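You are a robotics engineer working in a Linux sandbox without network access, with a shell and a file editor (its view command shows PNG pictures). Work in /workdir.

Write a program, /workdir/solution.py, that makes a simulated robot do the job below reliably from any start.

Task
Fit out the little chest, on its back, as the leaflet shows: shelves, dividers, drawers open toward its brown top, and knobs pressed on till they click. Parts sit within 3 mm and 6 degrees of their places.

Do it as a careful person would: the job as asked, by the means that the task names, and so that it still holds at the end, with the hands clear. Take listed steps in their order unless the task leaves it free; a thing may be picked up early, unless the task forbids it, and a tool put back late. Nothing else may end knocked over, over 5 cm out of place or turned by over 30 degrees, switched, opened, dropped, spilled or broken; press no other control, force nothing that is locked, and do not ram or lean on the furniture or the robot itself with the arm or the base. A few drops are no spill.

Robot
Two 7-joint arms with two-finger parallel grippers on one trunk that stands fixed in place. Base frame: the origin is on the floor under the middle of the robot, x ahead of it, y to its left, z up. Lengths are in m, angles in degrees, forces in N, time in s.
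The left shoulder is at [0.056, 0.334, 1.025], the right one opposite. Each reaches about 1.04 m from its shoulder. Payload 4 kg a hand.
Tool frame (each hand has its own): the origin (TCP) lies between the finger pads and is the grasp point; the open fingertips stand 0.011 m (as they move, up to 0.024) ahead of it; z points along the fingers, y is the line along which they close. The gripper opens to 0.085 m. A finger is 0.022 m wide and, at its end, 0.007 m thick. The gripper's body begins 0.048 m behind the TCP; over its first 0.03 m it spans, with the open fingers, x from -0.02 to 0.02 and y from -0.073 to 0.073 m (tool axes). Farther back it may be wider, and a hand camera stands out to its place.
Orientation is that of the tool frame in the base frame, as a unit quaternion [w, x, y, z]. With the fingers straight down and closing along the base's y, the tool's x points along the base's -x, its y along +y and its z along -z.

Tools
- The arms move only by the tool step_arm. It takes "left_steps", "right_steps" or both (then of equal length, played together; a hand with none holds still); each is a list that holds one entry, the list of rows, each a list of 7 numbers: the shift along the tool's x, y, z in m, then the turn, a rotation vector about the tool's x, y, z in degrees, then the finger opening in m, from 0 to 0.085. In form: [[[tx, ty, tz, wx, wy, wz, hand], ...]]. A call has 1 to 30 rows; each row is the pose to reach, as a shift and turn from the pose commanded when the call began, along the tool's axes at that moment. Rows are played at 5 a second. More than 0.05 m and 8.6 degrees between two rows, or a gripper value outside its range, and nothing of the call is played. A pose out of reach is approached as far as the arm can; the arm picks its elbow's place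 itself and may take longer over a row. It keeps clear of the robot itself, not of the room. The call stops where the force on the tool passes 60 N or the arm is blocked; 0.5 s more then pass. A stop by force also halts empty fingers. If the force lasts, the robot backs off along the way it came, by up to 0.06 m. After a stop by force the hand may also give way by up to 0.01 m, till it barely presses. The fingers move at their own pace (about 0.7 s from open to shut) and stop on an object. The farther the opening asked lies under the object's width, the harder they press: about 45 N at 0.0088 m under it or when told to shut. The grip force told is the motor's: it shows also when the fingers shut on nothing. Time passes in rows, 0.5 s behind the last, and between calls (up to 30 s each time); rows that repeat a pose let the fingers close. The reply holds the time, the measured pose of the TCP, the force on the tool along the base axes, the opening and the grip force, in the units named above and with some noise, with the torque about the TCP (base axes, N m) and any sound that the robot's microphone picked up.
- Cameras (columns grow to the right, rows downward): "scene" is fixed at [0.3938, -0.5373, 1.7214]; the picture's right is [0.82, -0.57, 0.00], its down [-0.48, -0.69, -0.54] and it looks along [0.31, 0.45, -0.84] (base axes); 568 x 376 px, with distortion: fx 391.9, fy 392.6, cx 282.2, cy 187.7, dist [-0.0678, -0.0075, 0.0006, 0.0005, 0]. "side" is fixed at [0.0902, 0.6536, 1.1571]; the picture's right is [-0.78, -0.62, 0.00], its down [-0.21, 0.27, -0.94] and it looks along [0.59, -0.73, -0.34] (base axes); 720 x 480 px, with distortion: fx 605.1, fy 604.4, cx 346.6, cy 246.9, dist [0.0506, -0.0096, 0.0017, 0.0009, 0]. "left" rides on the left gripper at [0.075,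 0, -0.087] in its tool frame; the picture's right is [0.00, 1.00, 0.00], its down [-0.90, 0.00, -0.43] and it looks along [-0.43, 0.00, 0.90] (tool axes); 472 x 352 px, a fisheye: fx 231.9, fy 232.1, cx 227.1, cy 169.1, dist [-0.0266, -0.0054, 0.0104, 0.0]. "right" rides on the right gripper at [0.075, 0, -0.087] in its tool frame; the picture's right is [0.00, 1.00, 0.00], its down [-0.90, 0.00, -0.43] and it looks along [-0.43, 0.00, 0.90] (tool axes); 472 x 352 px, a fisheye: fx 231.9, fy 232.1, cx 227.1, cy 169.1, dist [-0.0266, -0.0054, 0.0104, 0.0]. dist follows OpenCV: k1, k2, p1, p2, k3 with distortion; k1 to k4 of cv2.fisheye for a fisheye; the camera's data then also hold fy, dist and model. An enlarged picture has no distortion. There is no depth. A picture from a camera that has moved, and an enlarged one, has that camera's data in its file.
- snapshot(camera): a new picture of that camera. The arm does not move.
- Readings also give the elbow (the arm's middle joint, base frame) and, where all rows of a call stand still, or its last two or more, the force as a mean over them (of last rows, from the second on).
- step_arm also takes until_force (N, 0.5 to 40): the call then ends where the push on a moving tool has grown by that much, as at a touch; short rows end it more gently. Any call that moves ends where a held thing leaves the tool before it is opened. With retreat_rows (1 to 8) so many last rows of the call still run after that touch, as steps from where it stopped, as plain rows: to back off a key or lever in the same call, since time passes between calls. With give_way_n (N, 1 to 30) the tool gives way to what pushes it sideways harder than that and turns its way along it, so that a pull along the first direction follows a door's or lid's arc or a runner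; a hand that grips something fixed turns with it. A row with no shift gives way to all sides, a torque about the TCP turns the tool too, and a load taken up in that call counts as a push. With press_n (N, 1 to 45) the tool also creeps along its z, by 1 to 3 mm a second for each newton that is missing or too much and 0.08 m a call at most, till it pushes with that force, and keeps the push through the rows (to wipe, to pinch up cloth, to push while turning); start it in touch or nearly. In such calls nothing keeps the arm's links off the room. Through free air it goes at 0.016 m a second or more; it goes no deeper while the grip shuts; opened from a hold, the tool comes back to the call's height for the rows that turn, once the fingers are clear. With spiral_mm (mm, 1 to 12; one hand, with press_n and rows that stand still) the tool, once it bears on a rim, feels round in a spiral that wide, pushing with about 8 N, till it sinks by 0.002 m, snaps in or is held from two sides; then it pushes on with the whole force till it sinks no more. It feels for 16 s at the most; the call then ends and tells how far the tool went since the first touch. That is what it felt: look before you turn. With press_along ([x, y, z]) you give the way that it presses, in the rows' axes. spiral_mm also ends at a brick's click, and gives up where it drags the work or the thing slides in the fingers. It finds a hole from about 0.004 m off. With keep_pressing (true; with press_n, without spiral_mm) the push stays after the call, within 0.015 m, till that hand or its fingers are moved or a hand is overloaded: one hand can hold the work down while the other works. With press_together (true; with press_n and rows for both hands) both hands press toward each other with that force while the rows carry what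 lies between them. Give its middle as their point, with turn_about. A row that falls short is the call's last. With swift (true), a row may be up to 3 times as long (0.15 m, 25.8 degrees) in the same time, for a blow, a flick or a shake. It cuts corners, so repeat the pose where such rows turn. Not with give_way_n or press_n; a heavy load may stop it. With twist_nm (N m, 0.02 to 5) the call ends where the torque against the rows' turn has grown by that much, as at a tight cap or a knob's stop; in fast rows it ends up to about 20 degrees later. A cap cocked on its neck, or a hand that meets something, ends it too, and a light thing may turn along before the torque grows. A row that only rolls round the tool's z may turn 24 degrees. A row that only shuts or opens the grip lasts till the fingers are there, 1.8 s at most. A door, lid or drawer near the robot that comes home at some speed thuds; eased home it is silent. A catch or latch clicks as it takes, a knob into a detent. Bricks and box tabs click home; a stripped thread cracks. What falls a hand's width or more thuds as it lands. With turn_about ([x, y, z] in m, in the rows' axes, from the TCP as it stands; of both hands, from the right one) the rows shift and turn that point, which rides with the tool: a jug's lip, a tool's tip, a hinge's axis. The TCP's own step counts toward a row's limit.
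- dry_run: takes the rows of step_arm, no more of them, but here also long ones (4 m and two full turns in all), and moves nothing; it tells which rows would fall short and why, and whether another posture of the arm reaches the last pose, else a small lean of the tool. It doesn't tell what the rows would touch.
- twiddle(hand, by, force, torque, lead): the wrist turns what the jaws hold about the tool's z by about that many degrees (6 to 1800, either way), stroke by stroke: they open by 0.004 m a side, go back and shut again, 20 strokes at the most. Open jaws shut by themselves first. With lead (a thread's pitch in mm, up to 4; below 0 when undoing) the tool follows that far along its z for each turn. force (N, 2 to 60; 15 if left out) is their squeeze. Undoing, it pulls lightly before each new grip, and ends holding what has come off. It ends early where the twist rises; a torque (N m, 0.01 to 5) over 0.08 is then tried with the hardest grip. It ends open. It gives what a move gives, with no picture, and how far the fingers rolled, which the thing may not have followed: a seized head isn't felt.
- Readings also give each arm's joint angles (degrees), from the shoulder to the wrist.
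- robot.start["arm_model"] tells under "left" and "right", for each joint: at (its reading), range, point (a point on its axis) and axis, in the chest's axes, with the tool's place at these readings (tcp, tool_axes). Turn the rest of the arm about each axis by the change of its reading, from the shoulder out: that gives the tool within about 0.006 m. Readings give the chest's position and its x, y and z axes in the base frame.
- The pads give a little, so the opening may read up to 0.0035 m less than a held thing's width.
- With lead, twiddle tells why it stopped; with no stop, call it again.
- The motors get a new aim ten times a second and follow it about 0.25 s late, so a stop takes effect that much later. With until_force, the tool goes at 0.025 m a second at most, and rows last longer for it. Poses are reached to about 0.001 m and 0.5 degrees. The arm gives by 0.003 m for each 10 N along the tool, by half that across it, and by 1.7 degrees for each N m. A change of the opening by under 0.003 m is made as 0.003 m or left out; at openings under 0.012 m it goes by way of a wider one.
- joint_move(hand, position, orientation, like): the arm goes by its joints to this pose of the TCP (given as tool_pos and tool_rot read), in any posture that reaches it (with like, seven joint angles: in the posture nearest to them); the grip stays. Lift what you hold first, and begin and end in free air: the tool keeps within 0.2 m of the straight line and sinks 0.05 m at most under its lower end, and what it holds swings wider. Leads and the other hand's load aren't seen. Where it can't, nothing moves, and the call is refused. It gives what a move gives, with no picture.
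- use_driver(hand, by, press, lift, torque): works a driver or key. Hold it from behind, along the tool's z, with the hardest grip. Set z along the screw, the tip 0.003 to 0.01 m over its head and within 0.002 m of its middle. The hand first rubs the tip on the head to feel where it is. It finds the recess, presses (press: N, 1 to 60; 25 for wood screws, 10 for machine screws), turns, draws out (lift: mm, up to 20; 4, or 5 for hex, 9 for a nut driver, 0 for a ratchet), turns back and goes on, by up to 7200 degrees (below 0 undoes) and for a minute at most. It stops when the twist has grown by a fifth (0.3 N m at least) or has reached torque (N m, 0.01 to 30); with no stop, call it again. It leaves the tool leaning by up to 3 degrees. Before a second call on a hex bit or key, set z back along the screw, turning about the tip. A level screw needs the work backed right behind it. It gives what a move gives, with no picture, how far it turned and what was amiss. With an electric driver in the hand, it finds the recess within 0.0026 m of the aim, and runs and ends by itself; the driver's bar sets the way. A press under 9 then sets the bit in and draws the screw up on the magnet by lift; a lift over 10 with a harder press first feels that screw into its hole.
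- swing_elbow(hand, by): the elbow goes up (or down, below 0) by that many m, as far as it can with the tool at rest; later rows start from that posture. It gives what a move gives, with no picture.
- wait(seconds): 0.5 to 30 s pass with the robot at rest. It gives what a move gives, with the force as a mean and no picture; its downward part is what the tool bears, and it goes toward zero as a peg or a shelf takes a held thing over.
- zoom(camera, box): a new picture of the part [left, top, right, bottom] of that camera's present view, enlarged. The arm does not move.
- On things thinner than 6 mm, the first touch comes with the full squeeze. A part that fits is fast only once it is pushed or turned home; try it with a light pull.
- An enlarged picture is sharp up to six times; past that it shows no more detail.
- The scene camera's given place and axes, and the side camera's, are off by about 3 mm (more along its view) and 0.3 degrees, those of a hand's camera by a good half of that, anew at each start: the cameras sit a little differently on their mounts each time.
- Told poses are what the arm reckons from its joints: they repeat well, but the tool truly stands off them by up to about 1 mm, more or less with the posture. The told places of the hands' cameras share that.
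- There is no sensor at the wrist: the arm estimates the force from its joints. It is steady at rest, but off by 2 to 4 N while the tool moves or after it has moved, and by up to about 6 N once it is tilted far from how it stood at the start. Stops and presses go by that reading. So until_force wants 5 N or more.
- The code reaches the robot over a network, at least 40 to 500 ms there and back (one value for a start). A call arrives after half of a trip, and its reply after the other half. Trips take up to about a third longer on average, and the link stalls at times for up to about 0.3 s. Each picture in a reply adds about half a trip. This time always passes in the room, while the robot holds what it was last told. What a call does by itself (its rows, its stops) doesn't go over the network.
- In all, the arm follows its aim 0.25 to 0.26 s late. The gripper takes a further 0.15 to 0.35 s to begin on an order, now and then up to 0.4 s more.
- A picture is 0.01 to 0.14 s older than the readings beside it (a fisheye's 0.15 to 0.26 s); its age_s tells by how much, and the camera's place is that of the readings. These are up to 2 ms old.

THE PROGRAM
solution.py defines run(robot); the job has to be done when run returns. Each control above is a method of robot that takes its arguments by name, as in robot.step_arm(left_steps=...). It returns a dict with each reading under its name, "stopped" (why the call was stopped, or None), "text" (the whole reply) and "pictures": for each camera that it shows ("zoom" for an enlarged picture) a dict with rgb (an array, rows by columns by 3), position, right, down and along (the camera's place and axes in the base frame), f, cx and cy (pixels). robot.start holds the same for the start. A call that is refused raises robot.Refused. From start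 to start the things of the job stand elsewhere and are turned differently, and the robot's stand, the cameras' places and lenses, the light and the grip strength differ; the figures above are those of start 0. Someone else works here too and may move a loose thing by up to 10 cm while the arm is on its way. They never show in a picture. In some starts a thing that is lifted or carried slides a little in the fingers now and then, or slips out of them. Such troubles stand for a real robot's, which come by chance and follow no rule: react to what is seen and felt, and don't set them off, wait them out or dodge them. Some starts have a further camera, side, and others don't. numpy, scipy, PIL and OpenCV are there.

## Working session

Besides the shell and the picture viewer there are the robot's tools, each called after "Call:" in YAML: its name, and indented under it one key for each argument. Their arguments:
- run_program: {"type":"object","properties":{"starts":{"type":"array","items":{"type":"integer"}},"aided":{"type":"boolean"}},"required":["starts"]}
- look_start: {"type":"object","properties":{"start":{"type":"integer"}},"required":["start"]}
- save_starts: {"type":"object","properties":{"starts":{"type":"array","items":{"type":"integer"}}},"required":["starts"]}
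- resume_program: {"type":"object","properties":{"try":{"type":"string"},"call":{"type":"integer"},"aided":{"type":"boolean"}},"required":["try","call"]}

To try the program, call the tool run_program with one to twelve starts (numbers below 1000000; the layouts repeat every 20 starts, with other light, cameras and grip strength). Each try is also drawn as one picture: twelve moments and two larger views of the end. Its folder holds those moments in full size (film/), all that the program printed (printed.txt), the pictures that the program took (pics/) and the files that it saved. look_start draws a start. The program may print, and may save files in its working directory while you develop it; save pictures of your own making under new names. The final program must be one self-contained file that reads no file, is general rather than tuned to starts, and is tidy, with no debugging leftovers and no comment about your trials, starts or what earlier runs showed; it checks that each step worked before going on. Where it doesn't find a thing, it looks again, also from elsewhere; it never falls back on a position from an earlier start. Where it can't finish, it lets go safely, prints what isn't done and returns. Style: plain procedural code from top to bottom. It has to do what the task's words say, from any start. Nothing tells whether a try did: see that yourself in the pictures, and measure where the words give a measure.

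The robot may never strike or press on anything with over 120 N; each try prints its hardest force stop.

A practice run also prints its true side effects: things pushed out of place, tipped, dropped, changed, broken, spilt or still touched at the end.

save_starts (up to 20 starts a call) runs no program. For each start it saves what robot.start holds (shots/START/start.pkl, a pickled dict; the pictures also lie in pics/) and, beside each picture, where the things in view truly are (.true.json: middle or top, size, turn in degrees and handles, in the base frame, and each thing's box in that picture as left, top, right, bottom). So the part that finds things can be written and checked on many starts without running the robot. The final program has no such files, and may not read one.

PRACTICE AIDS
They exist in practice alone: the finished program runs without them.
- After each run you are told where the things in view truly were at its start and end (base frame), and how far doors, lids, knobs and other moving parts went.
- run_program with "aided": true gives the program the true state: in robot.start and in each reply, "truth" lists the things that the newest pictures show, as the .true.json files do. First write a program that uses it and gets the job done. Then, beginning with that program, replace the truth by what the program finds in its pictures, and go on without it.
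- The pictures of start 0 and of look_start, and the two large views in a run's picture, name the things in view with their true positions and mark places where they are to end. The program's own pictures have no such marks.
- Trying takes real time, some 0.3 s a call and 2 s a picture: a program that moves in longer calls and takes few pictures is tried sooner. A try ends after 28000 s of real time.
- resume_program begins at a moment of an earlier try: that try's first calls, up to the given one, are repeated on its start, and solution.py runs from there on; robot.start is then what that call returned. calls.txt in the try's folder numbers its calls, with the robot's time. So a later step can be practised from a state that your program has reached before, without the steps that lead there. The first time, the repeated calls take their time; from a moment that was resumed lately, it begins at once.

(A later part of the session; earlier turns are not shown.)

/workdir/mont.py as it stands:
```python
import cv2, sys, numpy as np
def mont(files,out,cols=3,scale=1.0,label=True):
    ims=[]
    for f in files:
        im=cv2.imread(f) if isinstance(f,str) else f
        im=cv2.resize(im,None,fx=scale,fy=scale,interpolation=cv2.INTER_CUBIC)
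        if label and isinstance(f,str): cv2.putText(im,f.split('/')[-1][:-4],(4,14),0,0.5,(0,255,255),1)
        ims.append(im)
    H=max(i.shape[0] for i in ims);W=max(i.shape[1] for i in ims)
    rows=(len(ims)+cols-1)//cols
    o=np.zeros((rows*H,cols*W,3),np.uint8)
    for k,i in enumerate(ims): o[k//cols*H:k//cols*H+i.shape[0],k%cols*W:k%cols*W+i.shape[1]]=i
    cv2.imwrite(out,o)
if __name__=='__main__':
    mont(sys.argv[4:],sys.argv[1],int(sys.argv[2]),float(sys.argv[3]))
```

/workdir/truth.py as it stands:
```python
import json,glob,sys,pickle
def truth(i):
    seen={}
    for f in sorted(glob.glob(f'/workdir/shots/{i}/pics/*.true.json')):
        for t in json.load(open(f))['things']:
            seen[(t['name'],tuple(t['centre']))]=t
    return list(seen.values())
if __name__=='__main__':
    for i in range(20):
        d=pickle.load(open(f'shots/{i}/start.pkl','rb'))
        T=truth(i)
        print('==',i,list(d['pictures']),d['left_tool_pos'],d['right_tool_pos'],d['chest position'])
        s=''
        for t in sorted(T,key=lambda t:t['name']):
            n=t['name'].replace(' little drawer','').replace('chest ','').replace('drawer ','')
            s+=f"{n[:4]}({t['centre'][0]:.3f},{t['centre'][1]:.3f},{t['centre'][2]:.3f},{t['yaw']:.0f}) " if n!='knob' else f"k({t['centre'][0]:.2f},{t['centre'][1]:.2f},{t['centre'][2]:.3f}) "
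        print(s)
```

```bash
cd /workdir && cat lg.py | head -60; cat dev.py; cat src/z_debug.py
```

```text
import sys,re
# short digest of a run's log
for run in sys.argv[1:]:
    L=open(f'/workdir/runs/{run}/log.txt').read().split('\n'); out=[]; pecks=0; cur=''
    for l in L:
        m=re.match(r'\[ *(\d+) +([\d.]+) c *([\d.]+)\] (.*)',l)
        if not m: continue
        n,t,c,s=m.groups(); w=s.split()
        if w[0]=='.':
            e=re.search(r"\[(['\"].*['\"])\]$",s)
            if e and 'swing' not in s:
                x=e.group(1)
                if x=="'heard: snap'": cur+=' snap'
                elif 'heard' in x or 'left the' in x or 'reach' in x or 'block' in x or 'until_force' not in s: cur+=f' <{n}:{x[:70]}>'
                else: cur+=' s'
            continue
        if w[0]=='stock':
            if w[2]=='None': cur+=f' no-{w[1]}'
        elif w[0]=='inspect': cur+=' i' if w[2]!='None' else f' i-None@{n}'
        elif w[0]=='JOB': cur+=f' {w[1][:3]}@{n}:'+(w[2][0]+w[5]+'t'+w[7]+('>>' if w[8]=='STAGE' else '') if len(w)>4 else w[2])
        elif w[0]=='take':
            if float(w[3])<.6: cur+=f' take{w[3]}'
        elif w[0]=='hold':
            v=[abs(float(x)) for x in re.findall(r'-?\d+\.\d+',s)]
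            if v[0]<.6 or max(v[1:4])>2.6 or max(v[4:])>1.5: cur+=f' hold@{n}'+s[s.index('backing')+7:]
        elif w[0]=='chest':
            if len(w)>3 and w[2]=='backing' and float(w[3])<.55: cur+=f' chest{w[1][0]}{w[3]}'
        elif w[0]=='host':
            if float(w[3])<.6: cur+=f' host{w[3]}'
        elif w[0]=='peck': cur+='.' if cur.endswith('.') else ' .'
        elif w[0]=='inside': cur+=' in'
        elif w[0]=='seated?':
            v=[float(x) for x in re.findall(r'-?\d+\.\d*',s)]
            if abs(v[2])>1.3 or max(map(abs,v[3:]))>2: cur+=f' seat@{n}'+s[s.index('('):]
        elif w[0]=='best':
            v=[float(x) for x in re.findall(r'\d+\.\d*',s)]
            if max(v)<.6: cur+=f' best@{n}:{max(v)}'
        elif w[0]=='DONE': out.append(cur); cur=''
        elif w[0]=='lean':
            if abs(float(w[1]))>.8 or float(w[3])<.55: cur+=f' lean{w[1]}/{w[3]}'
        else: cur+=f' {s[:70]}@{n}'
    out.append(cur)
    plain=re.compile(r'^ i \w+@\d+:[lr]w\d+t\d+,\d+ \.( in( \.)?| snap)( s)*$')
    print('==',run,'done',len(out)-1,'t',t,'cpu',c)
    for o in out:
        if o and not plain.match(o): print('  ',o[:int(__import__('os').environ.get('W',420))])
import sys, glob, pickle, json, time
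import numpy as np, cv2
from types import SimpleNamespace
from truth import truth
from room import cen
from mont import mont
def lib(files=None):
    files=files or sorted(f for f in glob.glob('/workdir/src/[a-y]_*.py'))
    g={}
    import types
    m=types.ModuleType('sol')
    for f in files: exec(compile(open(f).read(),f,'exec'),m.__dict__)
    exec(compile(open('/workdir/src/z_debug.py').read(),'z_debug','exec'),m.__dict__)
    return m
def load_run(m,run):
    d=pickle.load(open(f'/workdir/runs/{run}/views.pkl','rb'))
    files=sorted(glob.glob(f'/workdir/runs/{run}/pics/*zoom.png'),key=lambda f:int(f.split('/')[-1].split('_')[0]))
    V=[]
    for v,f in zip(d['views'],files):
        v=SimpleNamespace(**v); v.rgb=cv2.imread(f)[:,:,::-1].copy(); v.maps={}; v.fix=np.eye(4); v.file=f; V.append(v)
    S=m.S; S.mount=d['mount']; S.shoulder=d['shoulder']
    S.mount_error={h:np.eye(4) for h in m.HANDS}; S.arm_error={h:np.zeros(3) for h in m.HANDS}
    S.load={h:None for h in m.HANDS}; S.parts=[]; S.racks=[]; S.chest=S.bench=None
    return V,d
def draw(m,v,items,scale=2,blockers=[]):
    im=cv2.resize(v.rgb[:,:,::-1],None,fx=scale,fy=scale,interpolation=cv2.INTER_CUBIC)
    for looks,pose in items:
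        f=m.edges_seen(looks,pose,v,0.0006,blockers)
        for p,o,w,px in zip(f.pixels,f.offset,f.weight,f.pixel):
            good=w*np.exp(-(o/np.hypot(.0005,px))**2)>0.4
            c=((p+.5)*scale-.5)*16
            cv2.circle(im,(int(c[0]),int(c[1])),14,(255,255,0) if good else (0,0,255),-1,cv2.LINE_AA,4)
    return im
def calib(m,V,s,idx=(2,4,6,8)):
    S=m.S; S.chest_looks=m.chest_shape(); S.chest=m.frame(cen(s)+[0,0,.8305])
    sup=m.calibrate([V[i] for i in idx]); S.bench=m.level(S.chest); return sup
def restore(m,run):
    V,d=load_run(m,run); S=m.S
    S.mount_error,S.arm_error,S.chest,S.bench=d['mount_error'],d['arm_error'],d['chest'],d['bench']
    S.chest_looks=m.chest_shape(); S.seats=m.leaflet(); S.parts=[m.new_part(x.name) for x in S.seats]
    m.LOG.append(sys.stdout)
    return V
def at_view(m,v):
    S=m.S; S.racks=list(v.racks)
    for p,(n,pose,placed,handled) in zip(S.parts,v.parts):
        p.pose,p.placed,p.handled=pose,placed,handled
        if p.kind=='board': p.looks=m.board_shape(p.half,sunk=0 if handled else m.RACK)
    S.load={h:l and SimpleNamespace(part=S.parts[l[0]],hold=l[1],width=l[2]) for h,l in v.load.items()}
    S.reading={'time':0}
    for h in m.HANDS:
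        q=m.Rotation.from_matrix(v.tools[h][:3,:3]).as_quat()
        S.reading.update({h+'_tool_pos':v.tools[h][:3,3]-S.arm_error[h],h+'_tool_rot':[q[3],*q[:3]],h+'_grip_width':v.widths[h]})
    S.aim={h:v.tools[h] for h in m.HANDS}
def show(run,idx,cols=3,scale=1.3,out='v/a.png'):
    files=sorted(glob.glob(f'/workdir/runs/{run}/pics/*zoom.png'),key=lambda f:int(f.split('/')[-1].split('_')[0]))
    ims=[]
    for i in idx:
        im=cv2.resize(cv2.imread(files[i]),None,fx=scale,fy=scale,interpolation=cv2.INTER_CUBIC); cv2.putText(im,str(i),(5,20),0,.7,(0,0,255),2); ims.append(im)
    mont(ims,out,cols)
if __name__=='__main__':
    show(sys.argv[1],list(map(int,sys.argv[2:])))


# ---- development aids
import pickle, time
np.set_printoptions(suppress=True, linewidth=220)
VIEWS = []
CPU = [time.process_time()]
CALLS = [0]
LOG = []
def log(*a):
    if not LOG: LOG.append(open("log.txt", "w"))
    print("[%3d %6.1f c%5.1f]" % (CALLS[0], S.reading.get("time", 0) if hasattr(S, "reading") else 0, time.process_time() - CPU[0]), *a, flush=True, file=LOG[0])
def pstr(T):
    return "None" if T is None else "%s %s" % (np.round(T[:3, 3] * 1000, 1), np.round(Rotation.from_matrix(T[:3, :3]).as_euler("xyz", degrees=True), 1))
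def dstr(A, B):
    d = difference(A, B)
    return "(%.2f %.2f %.2f | %.2f %.2f %.2f)" % (*(d[:3] * 1000), *d[3:])
def log_move(hand, aim, n, touching, options):
    CALLS[0] += 1
    r = S.reading; T = tool(hand)
    extra = [l for l in r["text"].split("\n") if not l.startswith(("left_", "right_", "time", "chest", "left joints", "right joints", "stops so"))]
    q = r[hand + "_joint angles"]
    log("   .", hand[0], "n%d" % n, np.round(T[:3, 3], 3), "err", np.round((T[:3, 3] - aim[:3, 3]) * 1000, 1), "%.1f" % apart(T, aim)[1], "F", r[hand + "_force"], "M", r[hand + "_wrist_torque"],
        "w%.1f" % (1000 * r[hand + "_grip_width"]), "q", [int(q[i]) for i in (2, 3, 4, 5, 6)], "ey%.2f" % r[hand + "_elbow"][1], "T" if touching else "", options or "", extra or "")
def log_view(view):
    CALLS[0] += 1
    view.n = len(VIEWS)
    VIEWS.append(dict({k: v for k, v in vars(view).items() if k not in ("maps", "rgb")}, tools={h: tool(h) for h in HANDS}, widths={h: S.reading[h + "_grip_width"] for h in HANDS},
                      parts=[(p.name, p.pose, p.placed, p.handled) for p in S.parts], racks=list(S.racks),
                      load={h: l and (next(i for i, p in enumerate(S.parts) if p is l.part), l.hold, l.width) for h, l in S.load.items()}))
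    log("   . view", view.n, view.hand, "f%.0f" % view.f)
    with open("views.pkl", "wb") as f:
        pickle.dump(dict(views=VIEWS, mount=S.mount, shoulder=S.shoulder, mount_error=S.mount_error, arm_error=S.arm_error, chest=S.chest, bench=S.bench), f)
LAST = {}
def log_solve(step, res, weight, pixel):
    LAST.update(step=step, res=res, weight=weight, pixel=pixel)
CAND = []
def log_candidate(part, pose, backing, alike):
    CAND.append((part.name, pose, backing, alike))
def log_part(what, part):
    log(what, part.name, pstr(part.pose), [(round(float(b), 2), round(float(l), 2)) for _, _, b, l in CAND[-6:]]); CAND.clear()
def log_job(part, job):
    if not job: return log("JOB", part.name, job)
    g, e = job.source @ job.gripping, job.target @ job.carrying
    log("JOB", part.name, job.hand, "cost %.1f w%.0f tilt %.0f,%.0f" % (job.cost, job.width * 1000, np.degrees(np.arccos(min(1, -g[2, 2]))), np.degrees(np.arccos(min(1, -e[2, 2])))), "seat" if job.seat else "STAGE", pstr(job.target))
```

```bash
cd /workdir && cut -c1-190 runs/008_start24/log.txt | head -120
```

```text
[  1    6.7 c  0.1]    . r n30 [ 0.358 -0.328  1.004] err [-0.4 -0.2  0. ] 0.3 F [-0.5, -0.5, -0.4] M [0.11, -0.04, -0.13] w85.1 q [8, 113, 0, 65, -43] ey-0.33   
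[  2   10.9 c  0.1]    . r n17 [ 0.33 -0.4   0.97] err [ 0.4 -0.1  0.4] 0.2 F [0.8, -0.7, -0.5] M [0.25, 0.31, 0.04] w85.1 q [15, 120, 0, 58, -104] ey-0.34   
[  3   13.6 c  0.1]    . l n0 [0.514 0.342 1.044] err [-0.1 -0.1  0. ] 0.1 F [-0.4, 0.3, -0.4] M [0.04, -0.08, 0.01] w85.1 q [-28, 80, 11, 79, 171] ey0.39  {'swing': 1} ['left hand out of re
[  4   16.9 c  0.1]    . l n19 [0.514 0.109 1.063] err [ -1.8 158.5 -15.5] 43.8 F [0.3, 1.2, -0.3] M [-0.16, 0.08, 0.05] w85.1 q [-110, 78, 79, 117, 175] ey0.36   ['left hand out of reach, a
[  5   17.9 c  0.1]    . l n0 [0.514 0.109 1.063] err [-0.2  0.   0.2] 0.2 F [0.2, 1.2, -0.2] M [-0.16, 0.07, 0.03] w85.1 q [-110, 78, 79, 117, 175] ey0.36  {'swing': 1} ['left hand out of r
[  6   19.0 c  0.1]    . l n8 [0.513 0.107 1.063] err [ -3.2 156.8 -15.3] 43.9 F [0.5, 1.5, 0.6] M [-0.1, 0.11, 0.02] w85.1 q [-110, 78, 79, 117, 175] ey0.36   ['left hand out of reach, appr
[  7   20.1 c  0.1]    . l n0 [0.513 0.108 1.063] err [0.1 0.1 0.1] 0.0 F [0.4, 1.5, 0.7] M [-0.11, 0.1, 0.02] w85.1 q [-110, 78, 79, 117, 175] ey0.36  {'swing': 1} ['left hand out of reach,
[  8   21.1 c  0.1]    . l n8 [0.512 0.106 1.063] err [ -3.7 155.8 -15.6] 43.3 F [0.2, 0.7, 0.1] M [-0.04, 0.08, -0.02] w85.1 q [-109, 78, 79, 117, 175] ey0.36   ['left hand out of reach, ap
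[  9   21.1 c  0.1]    . view 0 left f287
[ 10   23.1 c  0.6]    . l n0 [0.512 0.106 1.063] err [ 0.1 -0.1  0. ] 0.0 F [0.0, 0.9, 0.2] M [-0.08, 0.05, -0.03] w85.1 q [-109, 78, 79, 117, 175] ey0.36  {'swing': 1} ['left hand out of r
[ 11   24.2 c  0.6]    . l n7 [0.513 0.104 1.061] err [-113.8  144.3   76.9] 28.5 F [-0.5, 0.6, 1.3] M [-0.12, 0.07, 0.05] w85.1 q [-109, 78, 79, 117, 175] ey0.36   ['left hand out of reach,
[ 12   25.3 c  0.7]    . l n0 [0.513 0.104 1.061] err [-0.1  0.   0.2] 0.0 F [-0.5, 0.6, 1.2] M [-0.12, 0.08, 0.05] w85.1 q [-109, 78, 79, 117, 175] ey0.36  {'swing': 1} ['left hand out of r
[ 13   26.3 c  0.7]    . l n7 [0.514 0.102 1.06 ] err [-113.4  142.2   75.8] 28.1 F [-0.1, 0.1, 1.5] M [-0.03, 0.23, 0.08] w85.1 q [-109, 78, 79, 116, 175] ey0.36   ['left hand out of reach,
[ 14   27.4 c  0.7]    . l n0 [0.514 0.102 1.06 ] err [0.  0.1 0. ] 0.0 F [0.0, 0.0, 1.5] M [-0.01, 0.23, 0.08] w85.1 q [-109, 78, 79, 116, 175] ey0.36  {'swing': 1} ['left hand out of reach
[ 15   28.4 c  0.7]    . l n7 [0.514 0.1   1.058] err [-113.   140.1   74.1] 28.1 F [0.3, 0.8, 1.9] M [-0.17, 0.15, 0.08] w85.1 q [-110, 78, 80, 117, 175] ey0.35   ['left hand out of reach, 
[ 16   28.4 c  0.7]    . view 1 left f663
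[ 17   29.9 c  0.7]    . l n0 [0.514 0.1   1.058] err [0.1 0.1 0.1] 0.0 F [0.3, 0.9, 1.9] M [-0.18, 0.16, 0.09] w85.1 q [-110, 78, 80, 117, 175] ey0.35  {'swing': 1} ['left hand out of reach
[ 18   30.9 c  0.7]    . l n8 [0.514 0.1   1.057] err [-155.8  -43.3   68.8] 39.6 F [0.5, 1.1, 1.6] M [-0.26, 0.15, 0.07] w85.1 q [-109, 78, 80, 117, 175] ey0.35   ['left hand out of reach, 
[ 19   32.0 c  0.7]    . l n0 [0.514 0.1   1.057] err [0.  0.1 0.1] 0.0 F [0.3, 1.0, 1.7] M [-0.25, 0.13, 0.07] w85.1 q [-109, 78, 80, 117, 175] ey0.35  {'swing': 1} ['left hand out of reach
[ 20   33.0 c  0.7]    . l n8 [0.514 0.1   1.056] err [-155.8  -43.3   67.6] 39.6 F [-0.1, 0.8, 1.9] M [-0.21, 0.09, 0.05] w85.1 q [-109, 79, 80, 117, 175] ey0.35   ['left hand out of reach,
[ 21   34.0 c  0.7]    . l n0 [0.514 0.1   1.056] err [0. 0. 0.] 0.0 F [-0.1, 0.8, 1.8] M [-0.2, 0.1, 0.06] w85.1 q [-109, 79, 80, 117, 175] ey0.35  {'swing': 1} ['left hand out of reach, ap
[ 22   35.0 c  0.7]    . l n8 [0.515 0.101 1.055] err [-155.1  -42.5   66.7] 39.6 F [0.4, 0.1, 1.7] M [-0.1, 0.14, 0.15] w85.1 q [-109, 79, 80, 117, 175] ey0.35   ['left hand out of reach, a
[ 23   35.0 c  0.7]    . view 2 left f331
[ 24   36.6 c  0.8]    . l n0 [0.515 0.101 1.055] err [-0.1  0.   0.1] 0.0 F [0.5, 0.1, 1.8] M [-0.11, 0.17, 0.14] w85.1 q [-109, 79, 80, 117, 175] ey0.35  {'swing': 1} ['left hand out of re
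[ 25   37.5 c  0.8]    . l n22 [0.514 0.1   1.054] err [-132.    65.3   64.4] 147.9 F [0.5, 0.7, 1.5] M [-0.11, 0.2, 0.12] w85.1 q [-109, 79, 80, 117, 175] ey0.35   ['left hand out of reach,
[ 26   38.6 c  0.8]    . l n0 [0.514 0.1   1.054] err [0.  0.1 0. ] 0.0 F [0.6, 0.6, 1.5] M [-0.1, 0.22, 0.13] w85.1 q [-109, 79, 80, 117, 175] ey0.35  {'swing': 1} ['left hand out of reach,
[ 27   39.6 c  0.8]    . l n22 [0.514 0.1   1.053] err [-132.1   65.5   63.3] 147.4 F [0.7, 0.9, 1.5] M [-0.14, 0.2, 0.03] w85.1 q [-109, 79, 80, 117, 175] ey0.36   ['left hand out of reach,
[ 28   40.7 c  0.8]    . l n0 [0.514 0.1   1.053] err [-0.1 -0.1  0. ] 0.0 F [0.6, 1.0, 1.7] M [-0.16, 0.19, 0.02] w85.1 q [-109, 79, 80, 117, 175] ey0.36  {'swing': 1} ['left hand out of re
[ 29   41.7 c  0.8]    . l n22 [0.512 0.1   1.053] err [-133.7   65.5   63.5] 147.4 F [0.8, 0.8, 1.3] M [-0.09, 0.19, 0.01] w85.1 q [-109, 79, 80, 117, 175] ey0.36   ['left hand out of reach
[ 30   41.7 c  0.8]    . view 3 left f650
[ 31   43.2 c  0.8]    . l n0 [0.512 0.1   1.053] err [ 0.   0.  -0.1] 0.0 F [0.8, 0.9, 1.4] M [-0.1, 0.2, 0.01] w85.1 q [-109, 79, 80, 117, 175] ey0.36  {'swing': 1} ['left hand out of reac
[ 32   44.2 c  0.8]    . l n7 [0.514 0.102 1.051] err [-125.7 -159.3   34.7] 13.5 F [0.3, 0.5, 1.3] M [-0.01, 0.13, 0.06] w85.1 q [-110, 80, 81, 117, 175] ey0.36   ['left hand out of reach, 
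[ 33   45.3 c  0.8]    . l n0 [0.514 0.102 1.051] err [ 0.  -0.1  0.3] 0.2 F [0.2, 0.5, 1.2] M [0.0, 0.11, 0.05] w85.1 q [-110, 80, 81, 117, 175] ey0.36  {'swing': 1} ['left hand out of reac
[ 34   46.3 c  0.9]    . l n7 [0.514 0.104 1.05 ] err [-125.1 -156.9   33.7] 13.7 F [0.5, 0.4, 1.3] M [0.0, 0.19, 0.02] w85.1 q [-110, 81, 81, 117, 175] ey0.36   ['left hand out of reach, ap
[ 35   47.4 c  0.9]    . l n0 [0.514 0.104 1.05 ] err [-0.1 -0.1  0.1] 0.0 F [0.4, 0.4, 1.5] M [0.01, 0.19, 0.02] w85.1 q [-110, 80, 81, 117, 175] ey0.36  {'swing': 1} ['left hand out of rea
[ 36   48.4 c  0.9]    . l n7 [0.515 0.106 1.049] err [-124.6 -155.    32.7] 13.5 F [0.7, 1.2, 1.1] M [-0.1, 0.06, -0.04] w85.1 q [-111, 81, 81, 117, 175] ey0.36   ['left hand out of reach, 
[ 37   48.4 c  0.9]    . view 4 left f325
[ 38   49.9 c  0.9]    . l n0 [0.515 0.106 1.049] err [0.  0.1 0.1] 0.2 F [0.5, 1.4, 1.2] M [-0.11, 0.04, -0.04] w85.1 q [-111, 81, 81, 117, 175] ey0.36  {'swing': 1} ['left hand out of reac
[ 39   52.0 c  0.9]    . l n6 [0.513 0.308 1.009] err [0.2 0.4 0.4] 0.3 F [0.8, 1.3, -0.9] M [-0.17, -0.01, -0.13] w85.1 q [-143, 99, 79, 115, 175] ey0.61   
[ 40   55.9 c  0.9]    . r n16 [0.626 0.038 0.983] err [-0.5  0.2 -1. ] 0.1 F [-0.3, -0.7, -0.9] M [0.13, -0.16, -0.1] w85.1 q [1, 48, 14, 75, -118] ey-0.13   
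[ 41   55.9 c  0.9]    . view 5 right f344
[ 42   58.7 c  1.0]    . r n8 [ 0.659 -0.205  1.035] err [-0.5  0.2  0.3] 0.2 F [-0.3, -1.5, 0.1] M [0.33, -0.14, 0.01] w85.1 q [6, 57, 26, 80, -88] ey-0.20   
[ 43   58.7 c  1.0]    . view 6 right f199
[ 44   63.6 c  1.0]    . r n18 [ 0.646 -0.039  0.989] err [ 0.4  0.1 -0.4] 0.3 F [-0.1, -0.7, -0.6] M [0.28, 0.03, -0.05] w85.1 q [-28, 52, 18, 75, 9] ey-0.27   
[ 45   63.6 c  1.0]    . view 7 right f326
[ 46   67.7 c  1.1]    . r n15 [ 0.644 -0.349  1.061] err [-0.3  0.6  1.4] 0.2 F [-2.2, 0.4, -0.4] M [0.08, -0.34, -0.06] w85.1 q [-10, 73, 0, 63, -44] ey-0.37   
[ 47   67.7 c  1.1]    . view 8 right f202
[ 47   67.7 c  1.8] chest [679.    0.4 830.4] [0.  0.  0.1] arm [-0.96  0.69  0.41] ['(-1.98 -1.85 -2.81 | -0.02 -0.06 -0.14)', '(0.12 -0.21 1.81 | -0.12 0.07 0.10)']
[ 47   67.7 c 34.6] stock shelf [763.3 245.6 793.9] [-1.2  0.  90.1]
[ 47   67.7 c 34.7] stock shelf [813.7 245.8 793.6] [-1.8 -0.1 90.1]
[ 47   67.7 c 34.7] stock divider [689.9 235.9 793. ] [-0.8  1.1  0.5]
[ 47   67.7 c 34.7] stock divider [752.5 181.6 798.8] [ 6.7  1.9 88.3]
[ 47   67.7 c 34.7] stock divider [689.9 190.3 793.9] [-1.2  0.5  0.3]
[ 47   67.7 c 34.7] stock red [ 710.6 -460.8  790.1] [ 0.6  0.7 77.2]
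[ 47   67.7 c 34.7] stock yellow [744.5 372.1 801.2] [  -0.1   -0.2 -147.8]
[ 47   67.7 c 34.7] stock blue [ 714.2 -169.2  798.3] [-0.5  0.9  0.3]
[ 47   67.7 c 34.7] stock green [ 792.9 -291.3  798.1] [ -0.6  -0.3 -46.4]
[ 47   67.7 c 34.7] stock pink [ 619.5 -184.4  798.3] [  0.6  -0.2 -89.5]
[ 47   67.7 c 34.7] stock purple None
[ 47   67.7 c 34.7] stock knob [528.7 274.9 773.8] [12.2 -1.9 -0.4]
[ 47   67.7 c 34.7] stock knob [ 618.8 -390.7  780. ] [-5.6  3.3 -0.3]
[ 47   67.7 c 34.7] stock knob [ 750.7 -376.3  780.2] [-3.  -8.   0.4]
[ 47   67.7 c 34.7] stock knob [632.6 299.7 775.5] [ 14.9 -17.1  -4.5]
[ 47   67.7 c 34.7] stock knob [776.9  79.8 778.8] [  0.   88.9 -97.7]
[ 47   67.7 c 34.7] stock knob [680.4 373.3 777.7] [-1.5  0.7 -0. ]
[ 48   99.2 c 34.8]    . l n0 [0.512 0.308 1.009] err [0. 0. 0.] 0.0 F [1.2, 1.4, -0.9] M [-0.28, 0.0, -0.16] w85.1 q [-143, 99, 79, 115, 175] ey0.60  {'swing': 1} ['left hand out of reach, 
[ 49  101.4 c 34.8]    . l n7 [0.702 0.243 0.965] err [ 0.6 -0.1  0.7] 0.3 F [1.3, 1.5, 0.6] M [-0.14, 0.29, -0.12] w85.1 q [-110, 79, 99, 95, 172] ey0.51   
[ 50  101.4 c 34.8]    . view 9 left f429
[ 50  101.4 c 35.4] inspect shelf [765.6 244.5 791.3] [-0.1 -0.1 90.1] [(0.92, 1.37), (0.92, 1.37), (0.88, 1.33), (0.83, 1.26), (0.8, 1.25), (0.92, 1.37)]
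[ 50  101.4 c 35.6] JOB shelf left cost 1.0 w6 tilt 9,8 seat [654.5   0.3 805.4] [ -0.    0.  -89.9]
[ 51  104.5 c 35.6]    . l n0 [0.701 0.244 0.965] err [-0.1  0.8  0.4] 0.2 F [1.4, 1.2, 0.3] M [-0.06, 0.27, -0.02] w85.1 q [-90, 79, 82, 76, 173] ey0.52  {'swing': 1} 
[ 52  106.3 c 35.7]    . l n30 [0.702 0.245 0.963] err [-47.   -1.3  81.4] 164.4 F [0.0, 1.6, 0.2] M [-0.13, 0.05, -0.04] w20.4 q [-101, 79, 90, 86, 175] ey0.52   ['left hand out of reach, a
[ 53  107.5 c 35.7]    . l n0 [0.702 0.245 0.964] err [0.1 0.1 0.2] 0.0 F [1.0, 2.2, -0.3] M [-0.21, 0.12, -0.13] w20.4 q [-99, 79, 89, 84, 175] ey0.52  {'swing': 1} ['left hand out of reach
[ 54  108.4 c 35.7]    . l n30 [0.702 0.245 0.964] err [-47.2  -1.5  81.9] 165.1 F [1.2, 2.4, -0.3] M [-0.23, 0.15, -0.14] w20.4 q [-99, 79, 89, 84, 175] ey0.52   ['left hand out of reach, a
[ 55  109.5 c 35.7]    . l n0 [0.702 0.245 0.964] err [0.  0.1 0. ] 0.0 F [1.1, 2.4, -0.4] M [-0.22, 0.12, -0.14] w20.4 q [-99, 79, 89, 84, 175] ey0.52  {'swing': 1} ['left hand out of reach
[ 56  110.6 c 35.7]    . l n30 [0.702 0.245 0.964] err [-47.2  -1.4  81.9] 165.1 F [0.9, 2.4, -0.5] M [-0.24, 0.09, -0.14] w20.4 q [-99, 79, 89, 84, 175] ey0.52   ['left hand out of reach, a
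[ 57  111.9 c 35.8]    . l n0 [0.702 0.245 0.964] err [ 0.  -0.1  0. ] 0.0 F [0.9, 2.3, -0.4] M [-0.22, 0.1, -0.13] w20.4 q [-99, 79, 89, 84, 175] ey0.52  {'swing': 1} ['left hand out of rea
[ 58  113.5 c 35.8]    . l n4 [0.712 0.243 0.963] err [-39.3  -0.4  -1.5] 1.4 F [0.3, 2.3, 0.5] M [-0.15, 0.13, -0.09] w85.1 q [-101, 77, 92, 86, 175] ey0.51   ['left hand out of reach, appr
[ 59  114.7 c 35.8]    . l n0 [0.712 0.243 0.963] err [0.  0.1 0.1] 0.1 F [1.4, 1.9, 0.6] M [-0.22, 0.34, -0.01] w85.1 q [-98, 77, 90, 84, 175] ey0.51  {'swing': 1} ['left hand out of reach,
[ 60  115.7 c 35.8]    . l n3 [0.713 0.243 0.963] err [-38.7  -0.5  -1.7] 1.4 F [1.5, 1.8, 0.1] M [-0.17, 0.26, -0.05] w85.1 q [-100, 77, 91, 85, 175] ey0.52   ['left hand out of reach, appr
[ 61  116.8 c 35.8]    . l n0 [0.713 0.243 0.963] err [0.  0.2 0.1] 0.1 F [0.8, 1.3, 0.2] M [-0.09, 0.17, -0.05] w85.1 q [-98, 77, 90, 84, 175] ey0.52  {'swing': 1} ['left hand out of reach,
[ 62  117.8 c 35.8]    . l n3 [0.714 0.243 0.963] err [-37.2  -0.3  -1.2] 1.4 F [0.4, 1.1, -0.4] M [-0.11, 0.11, -0.02] w85.1 q [-100, 76, 91, 85, 175] ey0.51   ['left hand out of reach, app
[ 63  117.8 c 35.8]    . view 10 left f497
[ 63  117.8 c 36.4] inspect shelf [814.8 244.5 793. ] [-1.   0.1 90. ] [(0.93, 1.27), (0.94, 1.26), (0.93, 1.26), (0.87, 1.24), (0.79, 1.12), (0.78, 1.1)]
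[ 63  117.8 c 36.6] JOB shelf left cost 3.0 w6 tilt 13,8 seat [654.5   0.3 805.4] [ 0.  -0.  90.1]
[ 64  120.2 c 36.6]    . l n0 [0.714 0.243 0.963] err [-0.1  0.  -0.2] 0.0 F [0.5, 0.9, -0.4] M [0.0, 0.19, 0.05] w85.1 q [-98, 76, 90, 84, 175] ey0.51  {'swing': 1} ['left hand out of reach
[ 65  121.7 c 36.6]    . l n30 [0.714 0.243 0.963] err [-74.   -2.7  80.4] 166.1 F [0.4, 0.9, -0.4] M [-0.01, 0.17, 0.05] w20.0 q [-98, 76, 90, 84, 175] ey0.51   ['left hand out of reach, ap
[ 66  122.8 c 36.6]    . l n0 [0.714 0.243 0.963] err [0.1 0.1 0.1] 0.2 F [0.7, 0.5, -0.9] M [0.06, 0.14, 0.14] w20.0 q [-97, 76, 89, 83, 175] ey0.51  {'swing': 1} ['left hand out of reach, 
[ 67  123.8 c 36.7]    . l n30 [0.714 0.243 0.963] err [-73.9  -2.7  68.9] 166.0 F [0.6, 0.4, -0.7] M [0.07, 0.13, 0.15] w20.0 q [-97, 76, 89, 83, 175] ey0.51   ['left hand out of reach, app
[ 68  124.9 c 36.7]    . l n0 [0.714 0.243 0.963] err [0.  0.  0.1] 0.0 F [0.7, 0.5, -0.9] M [0.07, 0.15, 0.12] w20.0 q [-97, 76, 89, 83, 175] ey0.51  {'swing': 1} ['left hand out of reach, 
[ 69  126.0 c 36.7]    . l n30 [0.714 0.243 0.963] err [-73.9  -2.6  69. ] 166.0 F [0.7, 0.6, -0.7] M [0.06, 0.15, 0.13] w20.0 q [-97, 76, 89, 83, 175] ey0.51   ['left hand out of reach, app
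[ 70  127.1 c 36.8]    . l n0 [0.714 0.243 0.963] err [0. 0. 0.] 0.0 F [0.8, 0.4, -0.9] M [0.07, 0.15, 0.14] w20.0 q [-97, 76, 89, 83, 175] ey0.51  {'swing': 1} ['left hand out of reach, app
[ 71  129.0 c 36.8]    . l n3 [0.703 0.243 0.962] err [-0.3  0.2  0. ] 0.4 F [1.9, 1.9, -0.6] M [-0.22, 0.29, -0.07] w85.1 q [-97, 79, 88, 83, 172] ey0.52   
[ 72  129.0 c 36.8]    . view 11 left f433
[ 72  129.0 c 37.4] inspect shelf [764.6 244.5 792.9] [-0.4 -0.1 90.1] [(0.92, 1.37), (0.89, 1.33), (0.92, 1.37), (0.84, 1.26), (0.8, 1.24), (0.92, 1.37)]
[ 72  129.0 c 37.6] JOB shelf left cost 0.9 w6 tilt 8,8 seat [654.5   0.3 805.4] [ 0.  -0.  90.1]
[ 73  131.9 c 37.6]    . l n0 [0.703 0.242 0.963] err [-0.2 -0.4  0.5] 0.2 F [1.3, 1.4, -0.5] M [-0.16, 0.23, -0.04] w85.1 q [-79, 79, 73, 68, 175] ey0.50  {'swing': 1} ['left hand out of re
[ 74  133.4 c 37.7]    . l n30 [0.704 0.243 0.96 ] err [-45.7  -2.8  77.8] 163.4 F [1.9, 2.6, 0.6] M [-0.3, 0.33, -0.13] w19.6 q [-100, 79, 91, 86, 175] ey0.52   ['left hand out of reach, ap
[ 75  134.6 c 37.7]    . l n0 [0.704 0.243 0.961] err [0.  0.2 0.4] 0.0 F [1.8, 2.5, 0.4] M [-0.28, 0.3, -0.03] w19.6 q [-99, 79, 90, 85, 175] ey0.52  {'swing': 1} ['left hand out of reach, 
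[ 76  135.6 c 37.7]    . l n30 [0.704 0.243 0.961] err [-46.7  -3.   79.6] 166.9 F [1.9, 2.5, 0.3] M [-0.29, 0.31, -0.03] w19.6 q [-99, 79, 90, 85, 175] ey0.52   ['left hand out of reach, ap
[ 77  136.7 c 37.7]    . l n0 [0.704 0.243 0.961] err [0.  0.2 0.3] 0.0 F [1.4, 3.1, -0.6] M [-0.3, 0.23, -0.04] w19.6 q [-98, 79, 89, 83, 175] ey0.52  {'swing': 1} ['left hand out of reach,
[ 78  137.7 c 37.7]    . l n30 [0.704 0.243 0.961] err [-46.7  -3.   79.7] 166.9 F [1.3, 3.2, -0.6] M [-0.31, 0.23, -0.05] w19.6 q [-98, 79, 89, 83, 175] ey0.52   ['left hand out of reach, a
[ 79  138.9 c 37.8]    . l n0 [0.704 0.243 0.961] err [0. 0. 0.] 0.0 F [1.1, 3.1, -0.5] M [-0.31, 0.2, -0.04] w19.6 q [-98, 79, 89, 83, 175] ey0.52  {'swing': 1} ['left hand out of reach, ap
[ 80  140.8 c 37.8]    . l n4 [0.714 0.244 0.96 ] err [-38.2   1.5  -3.5] 1.2 F [2.5, 1.1, -0.3] M [-0.1, 0.38, -0.06] w85.1 q [-106, 77, 97, 91, 175] ey0.51   ['left hand out of reach, appr
[ 81  142.3 c 37.8]    . l n0 [0.714 0.244 0.961] err [0.  0.4 0.5] 0.3 F [1.1, 1.5, -0.1] M [-0.21, 0.18, -0.09] w85.1 q [-93, 77, 86, 80, 175] ey0.51  {'swing': 1} ['left hand out of reach
[ 82  143.4 c 37.8]    . l n3 [0.722 0.244 0.961] err [-30.1   1.1  -3.1] 0.7 F [1.1, 1.9, -0.2] M [-0.27, 0.34, -0.11] w85.1 q [-98, 75, 91, 84, 175] ey0.51   ['left hand out of reach, appr
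[ 83  144.5 c 37.8]    . l n0 [0.722 0.244 0.961] err [-0.1  0.4  0.1] 0.2 F [1.3, 1.6, 0.5] M [-0.17, 0.32, -0.17] w85.1 q [-96, 75, 89, 83, 175] ey0.51  {'swing': 1} ['left hand out of rea
[ 84  145.6 c 37.8]    . l n3 [0.724 0.244 0.961] err [-28.9   1.3  -3. ] 0.7 F [0.8, 1.6, 0.3] M [-0.17, 0.2, -0.14] w85.1 q [-97, 75, 90, 83, 175] ey0.51   ['left hand out of reach, approa
[ 85  145.6 c 37.8]    . view 12 left f487
[ 85  145.6 c 38.4] inspect shelf [814.8 244.6 793. ] [-0.9  0.1 90. ] [(0.93, 1.3), (0.93, 1.3), (0.93, 1.3), (0.87, 1.27), (0.78, 1.12), (0.78, 1.12)]
[ 85  145.6 c 38.7] JOB shelf left cost 3.0 w6 tilt 13,8 seat [654.5   0.3 805.4] [ -0.    0.  -89.9]
[ 86  147.9 c 38.7]    . l n0 [0.724 0.244 0.961] err [0.1 0.4 0.2] 0.1 F [1.4, 1.3, 0.3] M [-0.12, 0.28, -0.18] w85.1 q [-96, 75, 89, 82, 175] ey0.51  {'swing': 1} ['left hand out of reach,
[ 87  149.4 c 38.7]    . l n30 [0.724 0.244 0.961] err [-66.9  -2.3  78.6] 166.8 F [1.5, 1.4, 0.2] M [-0.12, 0.27, -0.19] w20.0 q [-96, 75, 89, 82, 175] ey0.51   ['left hand out of reach, ap
[ 88  150.5 c 38.7]    . l n0 [0.724 0.244 0.961] err [0. 0. 0.] 0.0 F [1.5, 1.2, 0.3] M [-0.1, 0.28, -0.19] w20.0 q [-96, 75, 89, 82, 175] ey0.51  {'swing': 1} ['left hand out of reach, app
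[ 89  151.5 c 38.7]    . l n30 [0.724 0.244 0.961] err [-66.8  -2.3  67.2] 166.8 F [1.4, 1.2, 0.3] M [-0.09, 0.27, -0.18] w20.0 q [-96, 75, 89, 82, 175] ey0.51   ['left hand out of reach, ap
[ 90  152.5 c 38.7]    . l n0 [0.724 0.244 0.961] err [0. 0. 0.] 0.0 F [1.5, 1.2, 0.1] M [-0.1, 0.26, -0.19] w20.0 q [-96, 75, 89, 82, 175] ey0.51  {'swing': 1} ['left hand out of reach, app
[ 91  153.6 c 38.7]    . l n30 [0.724 0.244 0.961] err [-66.8  -2.3  67.2] 166.8 F [1.2, 1.3, 0.2] M [-0.11, 0.24, -0.18] w20.0 q [-96, 75, 89, 82, 175] ey0.51   ['left hand out of reach, ap
[ 92  154.8 c 38.8]    . l n0 [0.724 0.244 0.961] err [0. 0. 0.] 0.0 F [1.2, 1.3, 0.3] M [-0.11, 0.25, -0.19] w20.0 q [-96, 75, 89, 82, 175] ey0.51  {'swing': 1} ['left hand out of reach, ap
[ 93  156.7 c 38.8]    . l n3 [0.702 0.242 0.963] err [-0.5  0.  -0.3] 0.3 F [1.8, 1.6, -0.8] M [-0.11, 0.27, -0.03] w85.1 q [-97, 79, 88, 82, 172] ey0.52   
[ 94  156.7 c 38.8]    . view 13 left f431
```

```bash
cd /workdir && W=900 python3 lg.py 008_start26 008_start22 008_start25 008_start27 008_start32
```

```text
== 008_start26 done 9 t 526.4 cpu 87.9
    i div@68:lw6t1,0 take0.49 . in .
    lean9.1/1.0 lean1.3/1.0 lean0.9/1.0 i yel@175:lw42t0,0 . in
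    i-None@201 i i blu@205:rw42t0,0 . in
    lean3.6/1.0 i-None@259 i-None@261 pin@261:False i-None@287 i i-None@291 pin@291:False
== 008_start22 done 9 t 674.0 cpu 106.0
    no-yellow i she@24:lw6t0,0 . in
    i div@109:lw6t8,8 hold@118 0.74 (-0.74 -0.23 -6.73 | 0.06 -0.23 0.77) . in .
    lean9.2/1.0 i yel@176:lw42t8,8 . in
    i-None@200 i i blu@204:rw48t8,8 <212:'stopped in row 8 (right hand): the held thing left the tool; the comm> LOST blue [671.1 -61.7 790.7] [0. 0. 0.]@212 i-None@216 i i blu@220:rw48t24,65>> <228:'right hand out of reach, approached as far as the arm can: row 29 (ro> <230:'right hand out of reach, approached as far as the arm can: row 2 (row> <239:'right hand out of reach, approached as far as the arm can: row 1 (row> i blu@241:lw42t8,8 . in
    i pin@291:rw42t0,0 <298:'stopped in row 11 (right hand): the held thing left the tool; the com> LOST pink [630.    7.7 790.7] [0. 0. 0.]@298 lean-1.8/1.0 i i i pin@306:False i i-None@310 pin@310:False i i-None@331 pin@331:False i i i pin@345:False i i-None@349 pin@349:False i i i pin@365:False i i-None@369 pin@369:False
== 008_start25 done 0 t 338.0 cpu 53.2
    <7:'left hand out of reach, approached as far as the arm can: row 6 (row > <9:'left hand out of reach, approached as far as the arm can: row 1 (row > <11:'left hand out of reach, approached as far as the arm can: row 1 (row > i she@31:lw6t1,0 <40:'left hand out of reach, approached as far as the arm can: row 8 (row > <42:'left hand out of reach, approached as far as the arm can: row 1 (row > <44:'left hand out of reach, approached as far as the arm can: row 1 (row > i she@54:lw6t0,0 <63:'left hand out of reach, approached as far as the arm can: row 7 (row > <65:'left hand out of reach, approached as far as the arm can: row 1 (row > <67:'left hand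 out of reach, approached as far as the arm can: row 1 (row > i she@77:lw6t0,0 <86:'left hand out of reach, approached as far as the arm can: row 7 (row > <88:'left hand out of reach, approached as far as the arm can: row 1 (row > <90:'left hand
== 008_start27 done 10 t 861.4 cpu 112.9
    no-yellow i she@23:lw6t0,0 . in
    i she@45:lw6t11,8 take0.37 i she@50:lw6t12,8 take0.44 i she@54:lw6t13,8 . in
    i red@143:rw48t35,35 <144:'the right upper arm leant on something, up to 59 N', 'hardest press o> <146:'hardest press of base, trunk or arm so far: 59 N'> <148:'hardest press of base, trunk or arm so far: 59 N'> s <150:'hardest press of base, trunk or arm so far: 59 N'> <151:'hardest press of base, trunk or arm so far: 59 N'> <152:'hardest press of base, trunk or arm so far: 59 N'> <153:'hardest press of base, trunk or arm so far: 59 N'> hold@155 0.81 (0.02 -2.63 -1.52 | -0.84 0.29 0.60) <156:'hardest press of base, trunk or arm so far: 59 N'> . s in s <161:'hardest press of base, trunk or arm so far: 59 N'> <162:'hardest press of base, trunk or arm so far: 59 N'>
    <165:'hardest press of base, trunk or arm so far: 59 N'> <166:'hardest press of base, trunk or arm so far: 59 N'> <168:'hardest press of base, trunk or arm so far: 59 N'> <170:'hardest press of base, trunk or arm so far: 59 N'> <172:'hardest press of base, trunk or arm so far: 59 N'> <174:'hardest press of base, trunk or arm so far: 59 N'> <176:'hardest press of base, trunk or arm so far: 59 N'> <178:'hardest press of base, trunk or arm so far: 59 N'> i yel@179:lw42t16,16 <180:'hardest press of base, trunk or arm so far: 59 N'> <182:'hardest press of base, trunk or arm so far: 59 N'> s <184:'hardest press of base, trunk or arm so far: 59 N'> <185:'hardest press of base, trunk or arm so far: 59 N'> <187:'hardest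 press of base, trunk or arm so far: 59 N'> <188:'hardest press of base, trunk or arm so far: 59 N'> <189:'hardest press of base, trunk or arm so far: 59 N'> <192:'hardest press o
    <201:'hardest press of base, trunk or arm so far: 59 N'> lean9.2/1.0 <203:'hardest press of base, trunk or arm so far: 59 N'> s s <206:'hardest press of base, trunk or arm so far: 59 N'> <207:'hardest press of base, trunk or arm so far: 59 N'> <208:'hardest press of base, trunk or arm so far: 59 N'> <210:'hardest press of base, trunk or arm so far: 59 N'> <211:'hardest press of base, trunk or arm so far: 59 N'> i <213:'hardest press of base, trunk or arm so far: 59 N'> i <215:'hardest press of base, trunk or arm so far: 59 N'> i blu@216:rw48t16,16 <217:'hardest press of base, trunk or arm so far: 59 N'> <219:'hardest press of base, trunk or arm so far: 59 N'> s <221:'hardest press of base, trunk or arm so far: 59 N'> <222:'hardest press of base, trunk or arm so far: 59 N'> <223:'hardest press of base, trunk or arm so far: 59 N'> <226:'hardest press of base, trunk or arm so far: 59 N'> .
    <235:'hardest press of base, trunk or arm so far: 59 N'> <237:'hardest press of base, trunk or arm so far: 59 N'> i gre@238:rw42t17,25>> <240:'hardest press of base, trunk or arm so far: 59 N'> <242:'hardest press of base, trunk or arm so far: 59 N'> s <244:'hardest press of base, trunk or arm so far: 59 N'> <245:'hardest press of base, trunk or arm so far: 59 N'> <246:'hardest press of base, trunk or arm so far: 59 N'> <247:'hardest press of base, trunk or arm so far: 59 N'> <249:'hardest press of base, trunk or arm so far: 59 N'> s <251:'hardest press of base, trunk or arm so far: 59 N'> <252:'hardest press of base, trunk or arm so far: 59 N'> <253:'hardest press of base, trunk or arm so far: 59 N'> <254:'hardest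 press of base, trunk or arm so far: 59 N'> i gre@255:lw42t0,0 <256:'hardest press of base, trunk or arm so far: 59 N'> <258:'hardest press of base, trunk or arm so far: 59 N'
    <274:'hardest press of base, trunk or arm so far: 59 N'> lean9.4/1.0 <277:'hardest press of base, trunk or arm so far: 59 N'> s s <280:'hardest press of base, trunk or arm so far: 59 N'> <281:'hardest press of base, trunk or arm so far: 59 N'> <282:'hardest press of base, trunk or arm so far: 59 N'> <284:'hardest press of base, trunk or arm so far: 59 N'> <285:'hardest press of base, trunk or arm so far: 59 N'> i pin@286:lw42t8,8 <288:'hardest press of base, trunk or arm so far: 59 N'> <289:'hardest press of base, trunk or arm so far: 59 N'> <290:'hardest press of base, trunk or arm so far: 59 N'> <292:'hardest press of base, trunk or arm so far: 59 N'> s <294:'hardest press of base, trunk or arm so far: 59 N'> <295:'hardest press of base, trunk or arm so far: 59 N'> <296:'hardest press of base, trunk or arm so far: 59 N'> <297:'the right upper arm leant on something, up to 17 N', 'hard
    <313:'hardest press of base, trunk or arm so far: 59 N'> <314:'hardest press of base, trunk or arm so far: 59 N'> <316:'the right upper arm leant on something, up to 17 N', 'hardest press o> <318:'the right upper arm leant on something, up to 33 N', 'hardest press o> <320:'hardest press of base, trunk or arm so far: 59 N'> i pur@321:rw42t32,35 <322:'hardest press of base, trunk or arm so far: 59 N'> take0.09 <324:'hardest press of base, trunk or arm so far: 59 N'> i-None@325 <326:'hardest press of base, trunk or arm so far: 59 N'> i <329:'hardest press of base, trunk or arm so far: 59 N'> i pur@330:rw42t35,35 <332:'right hand out of reach, approached as far as the arm can: row 4 (row> <334:'right hand out of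 reach, approached as far as the arm can: row 1 (row> <336:'right hand out of reach, approached as far as the arm can: row 1 (row> <338:'right hand out of reach, approached as far as
== 008_start32 done 15 t 924.5 cpu 115.9
    no-yellow i she@23:lw6t0,0 . in
    lean9.2/1.0 i yel@173:lw42t8,8 . in
    i kno@287:rw18t9,8>> i-None@303 i i-None@307 kno@307:False i kno@309:rw18t7,8 . snap
    i kno@344:lw18t2,8 take0.47 hold@353 0.46 (0.61 0.16 -11.86 | 0.00 -14.49 -0.01) . best@361:0.37 i-None@363 i-None@365 kno@365:False i kno@367:lw18t2,0 take0.06 i kno@371:lw18t1,0 . snap
    i-None@388 i i kno@392:lw18t8,8 . snap
    i kno@417:rw18t55,35>> i-None@427 i i-None@432 kno@432:False i-None@442 i i-None@447 kno@447:False i-None@457 i i-None@461 kno@461:False i-None@471 i i-None@475 kno@475:False i-None@485 i i-None@489 kno@489:False i-None@499 i i-None@504 kno@504:False i-None@514 i i-None@518 kno@518:False
```

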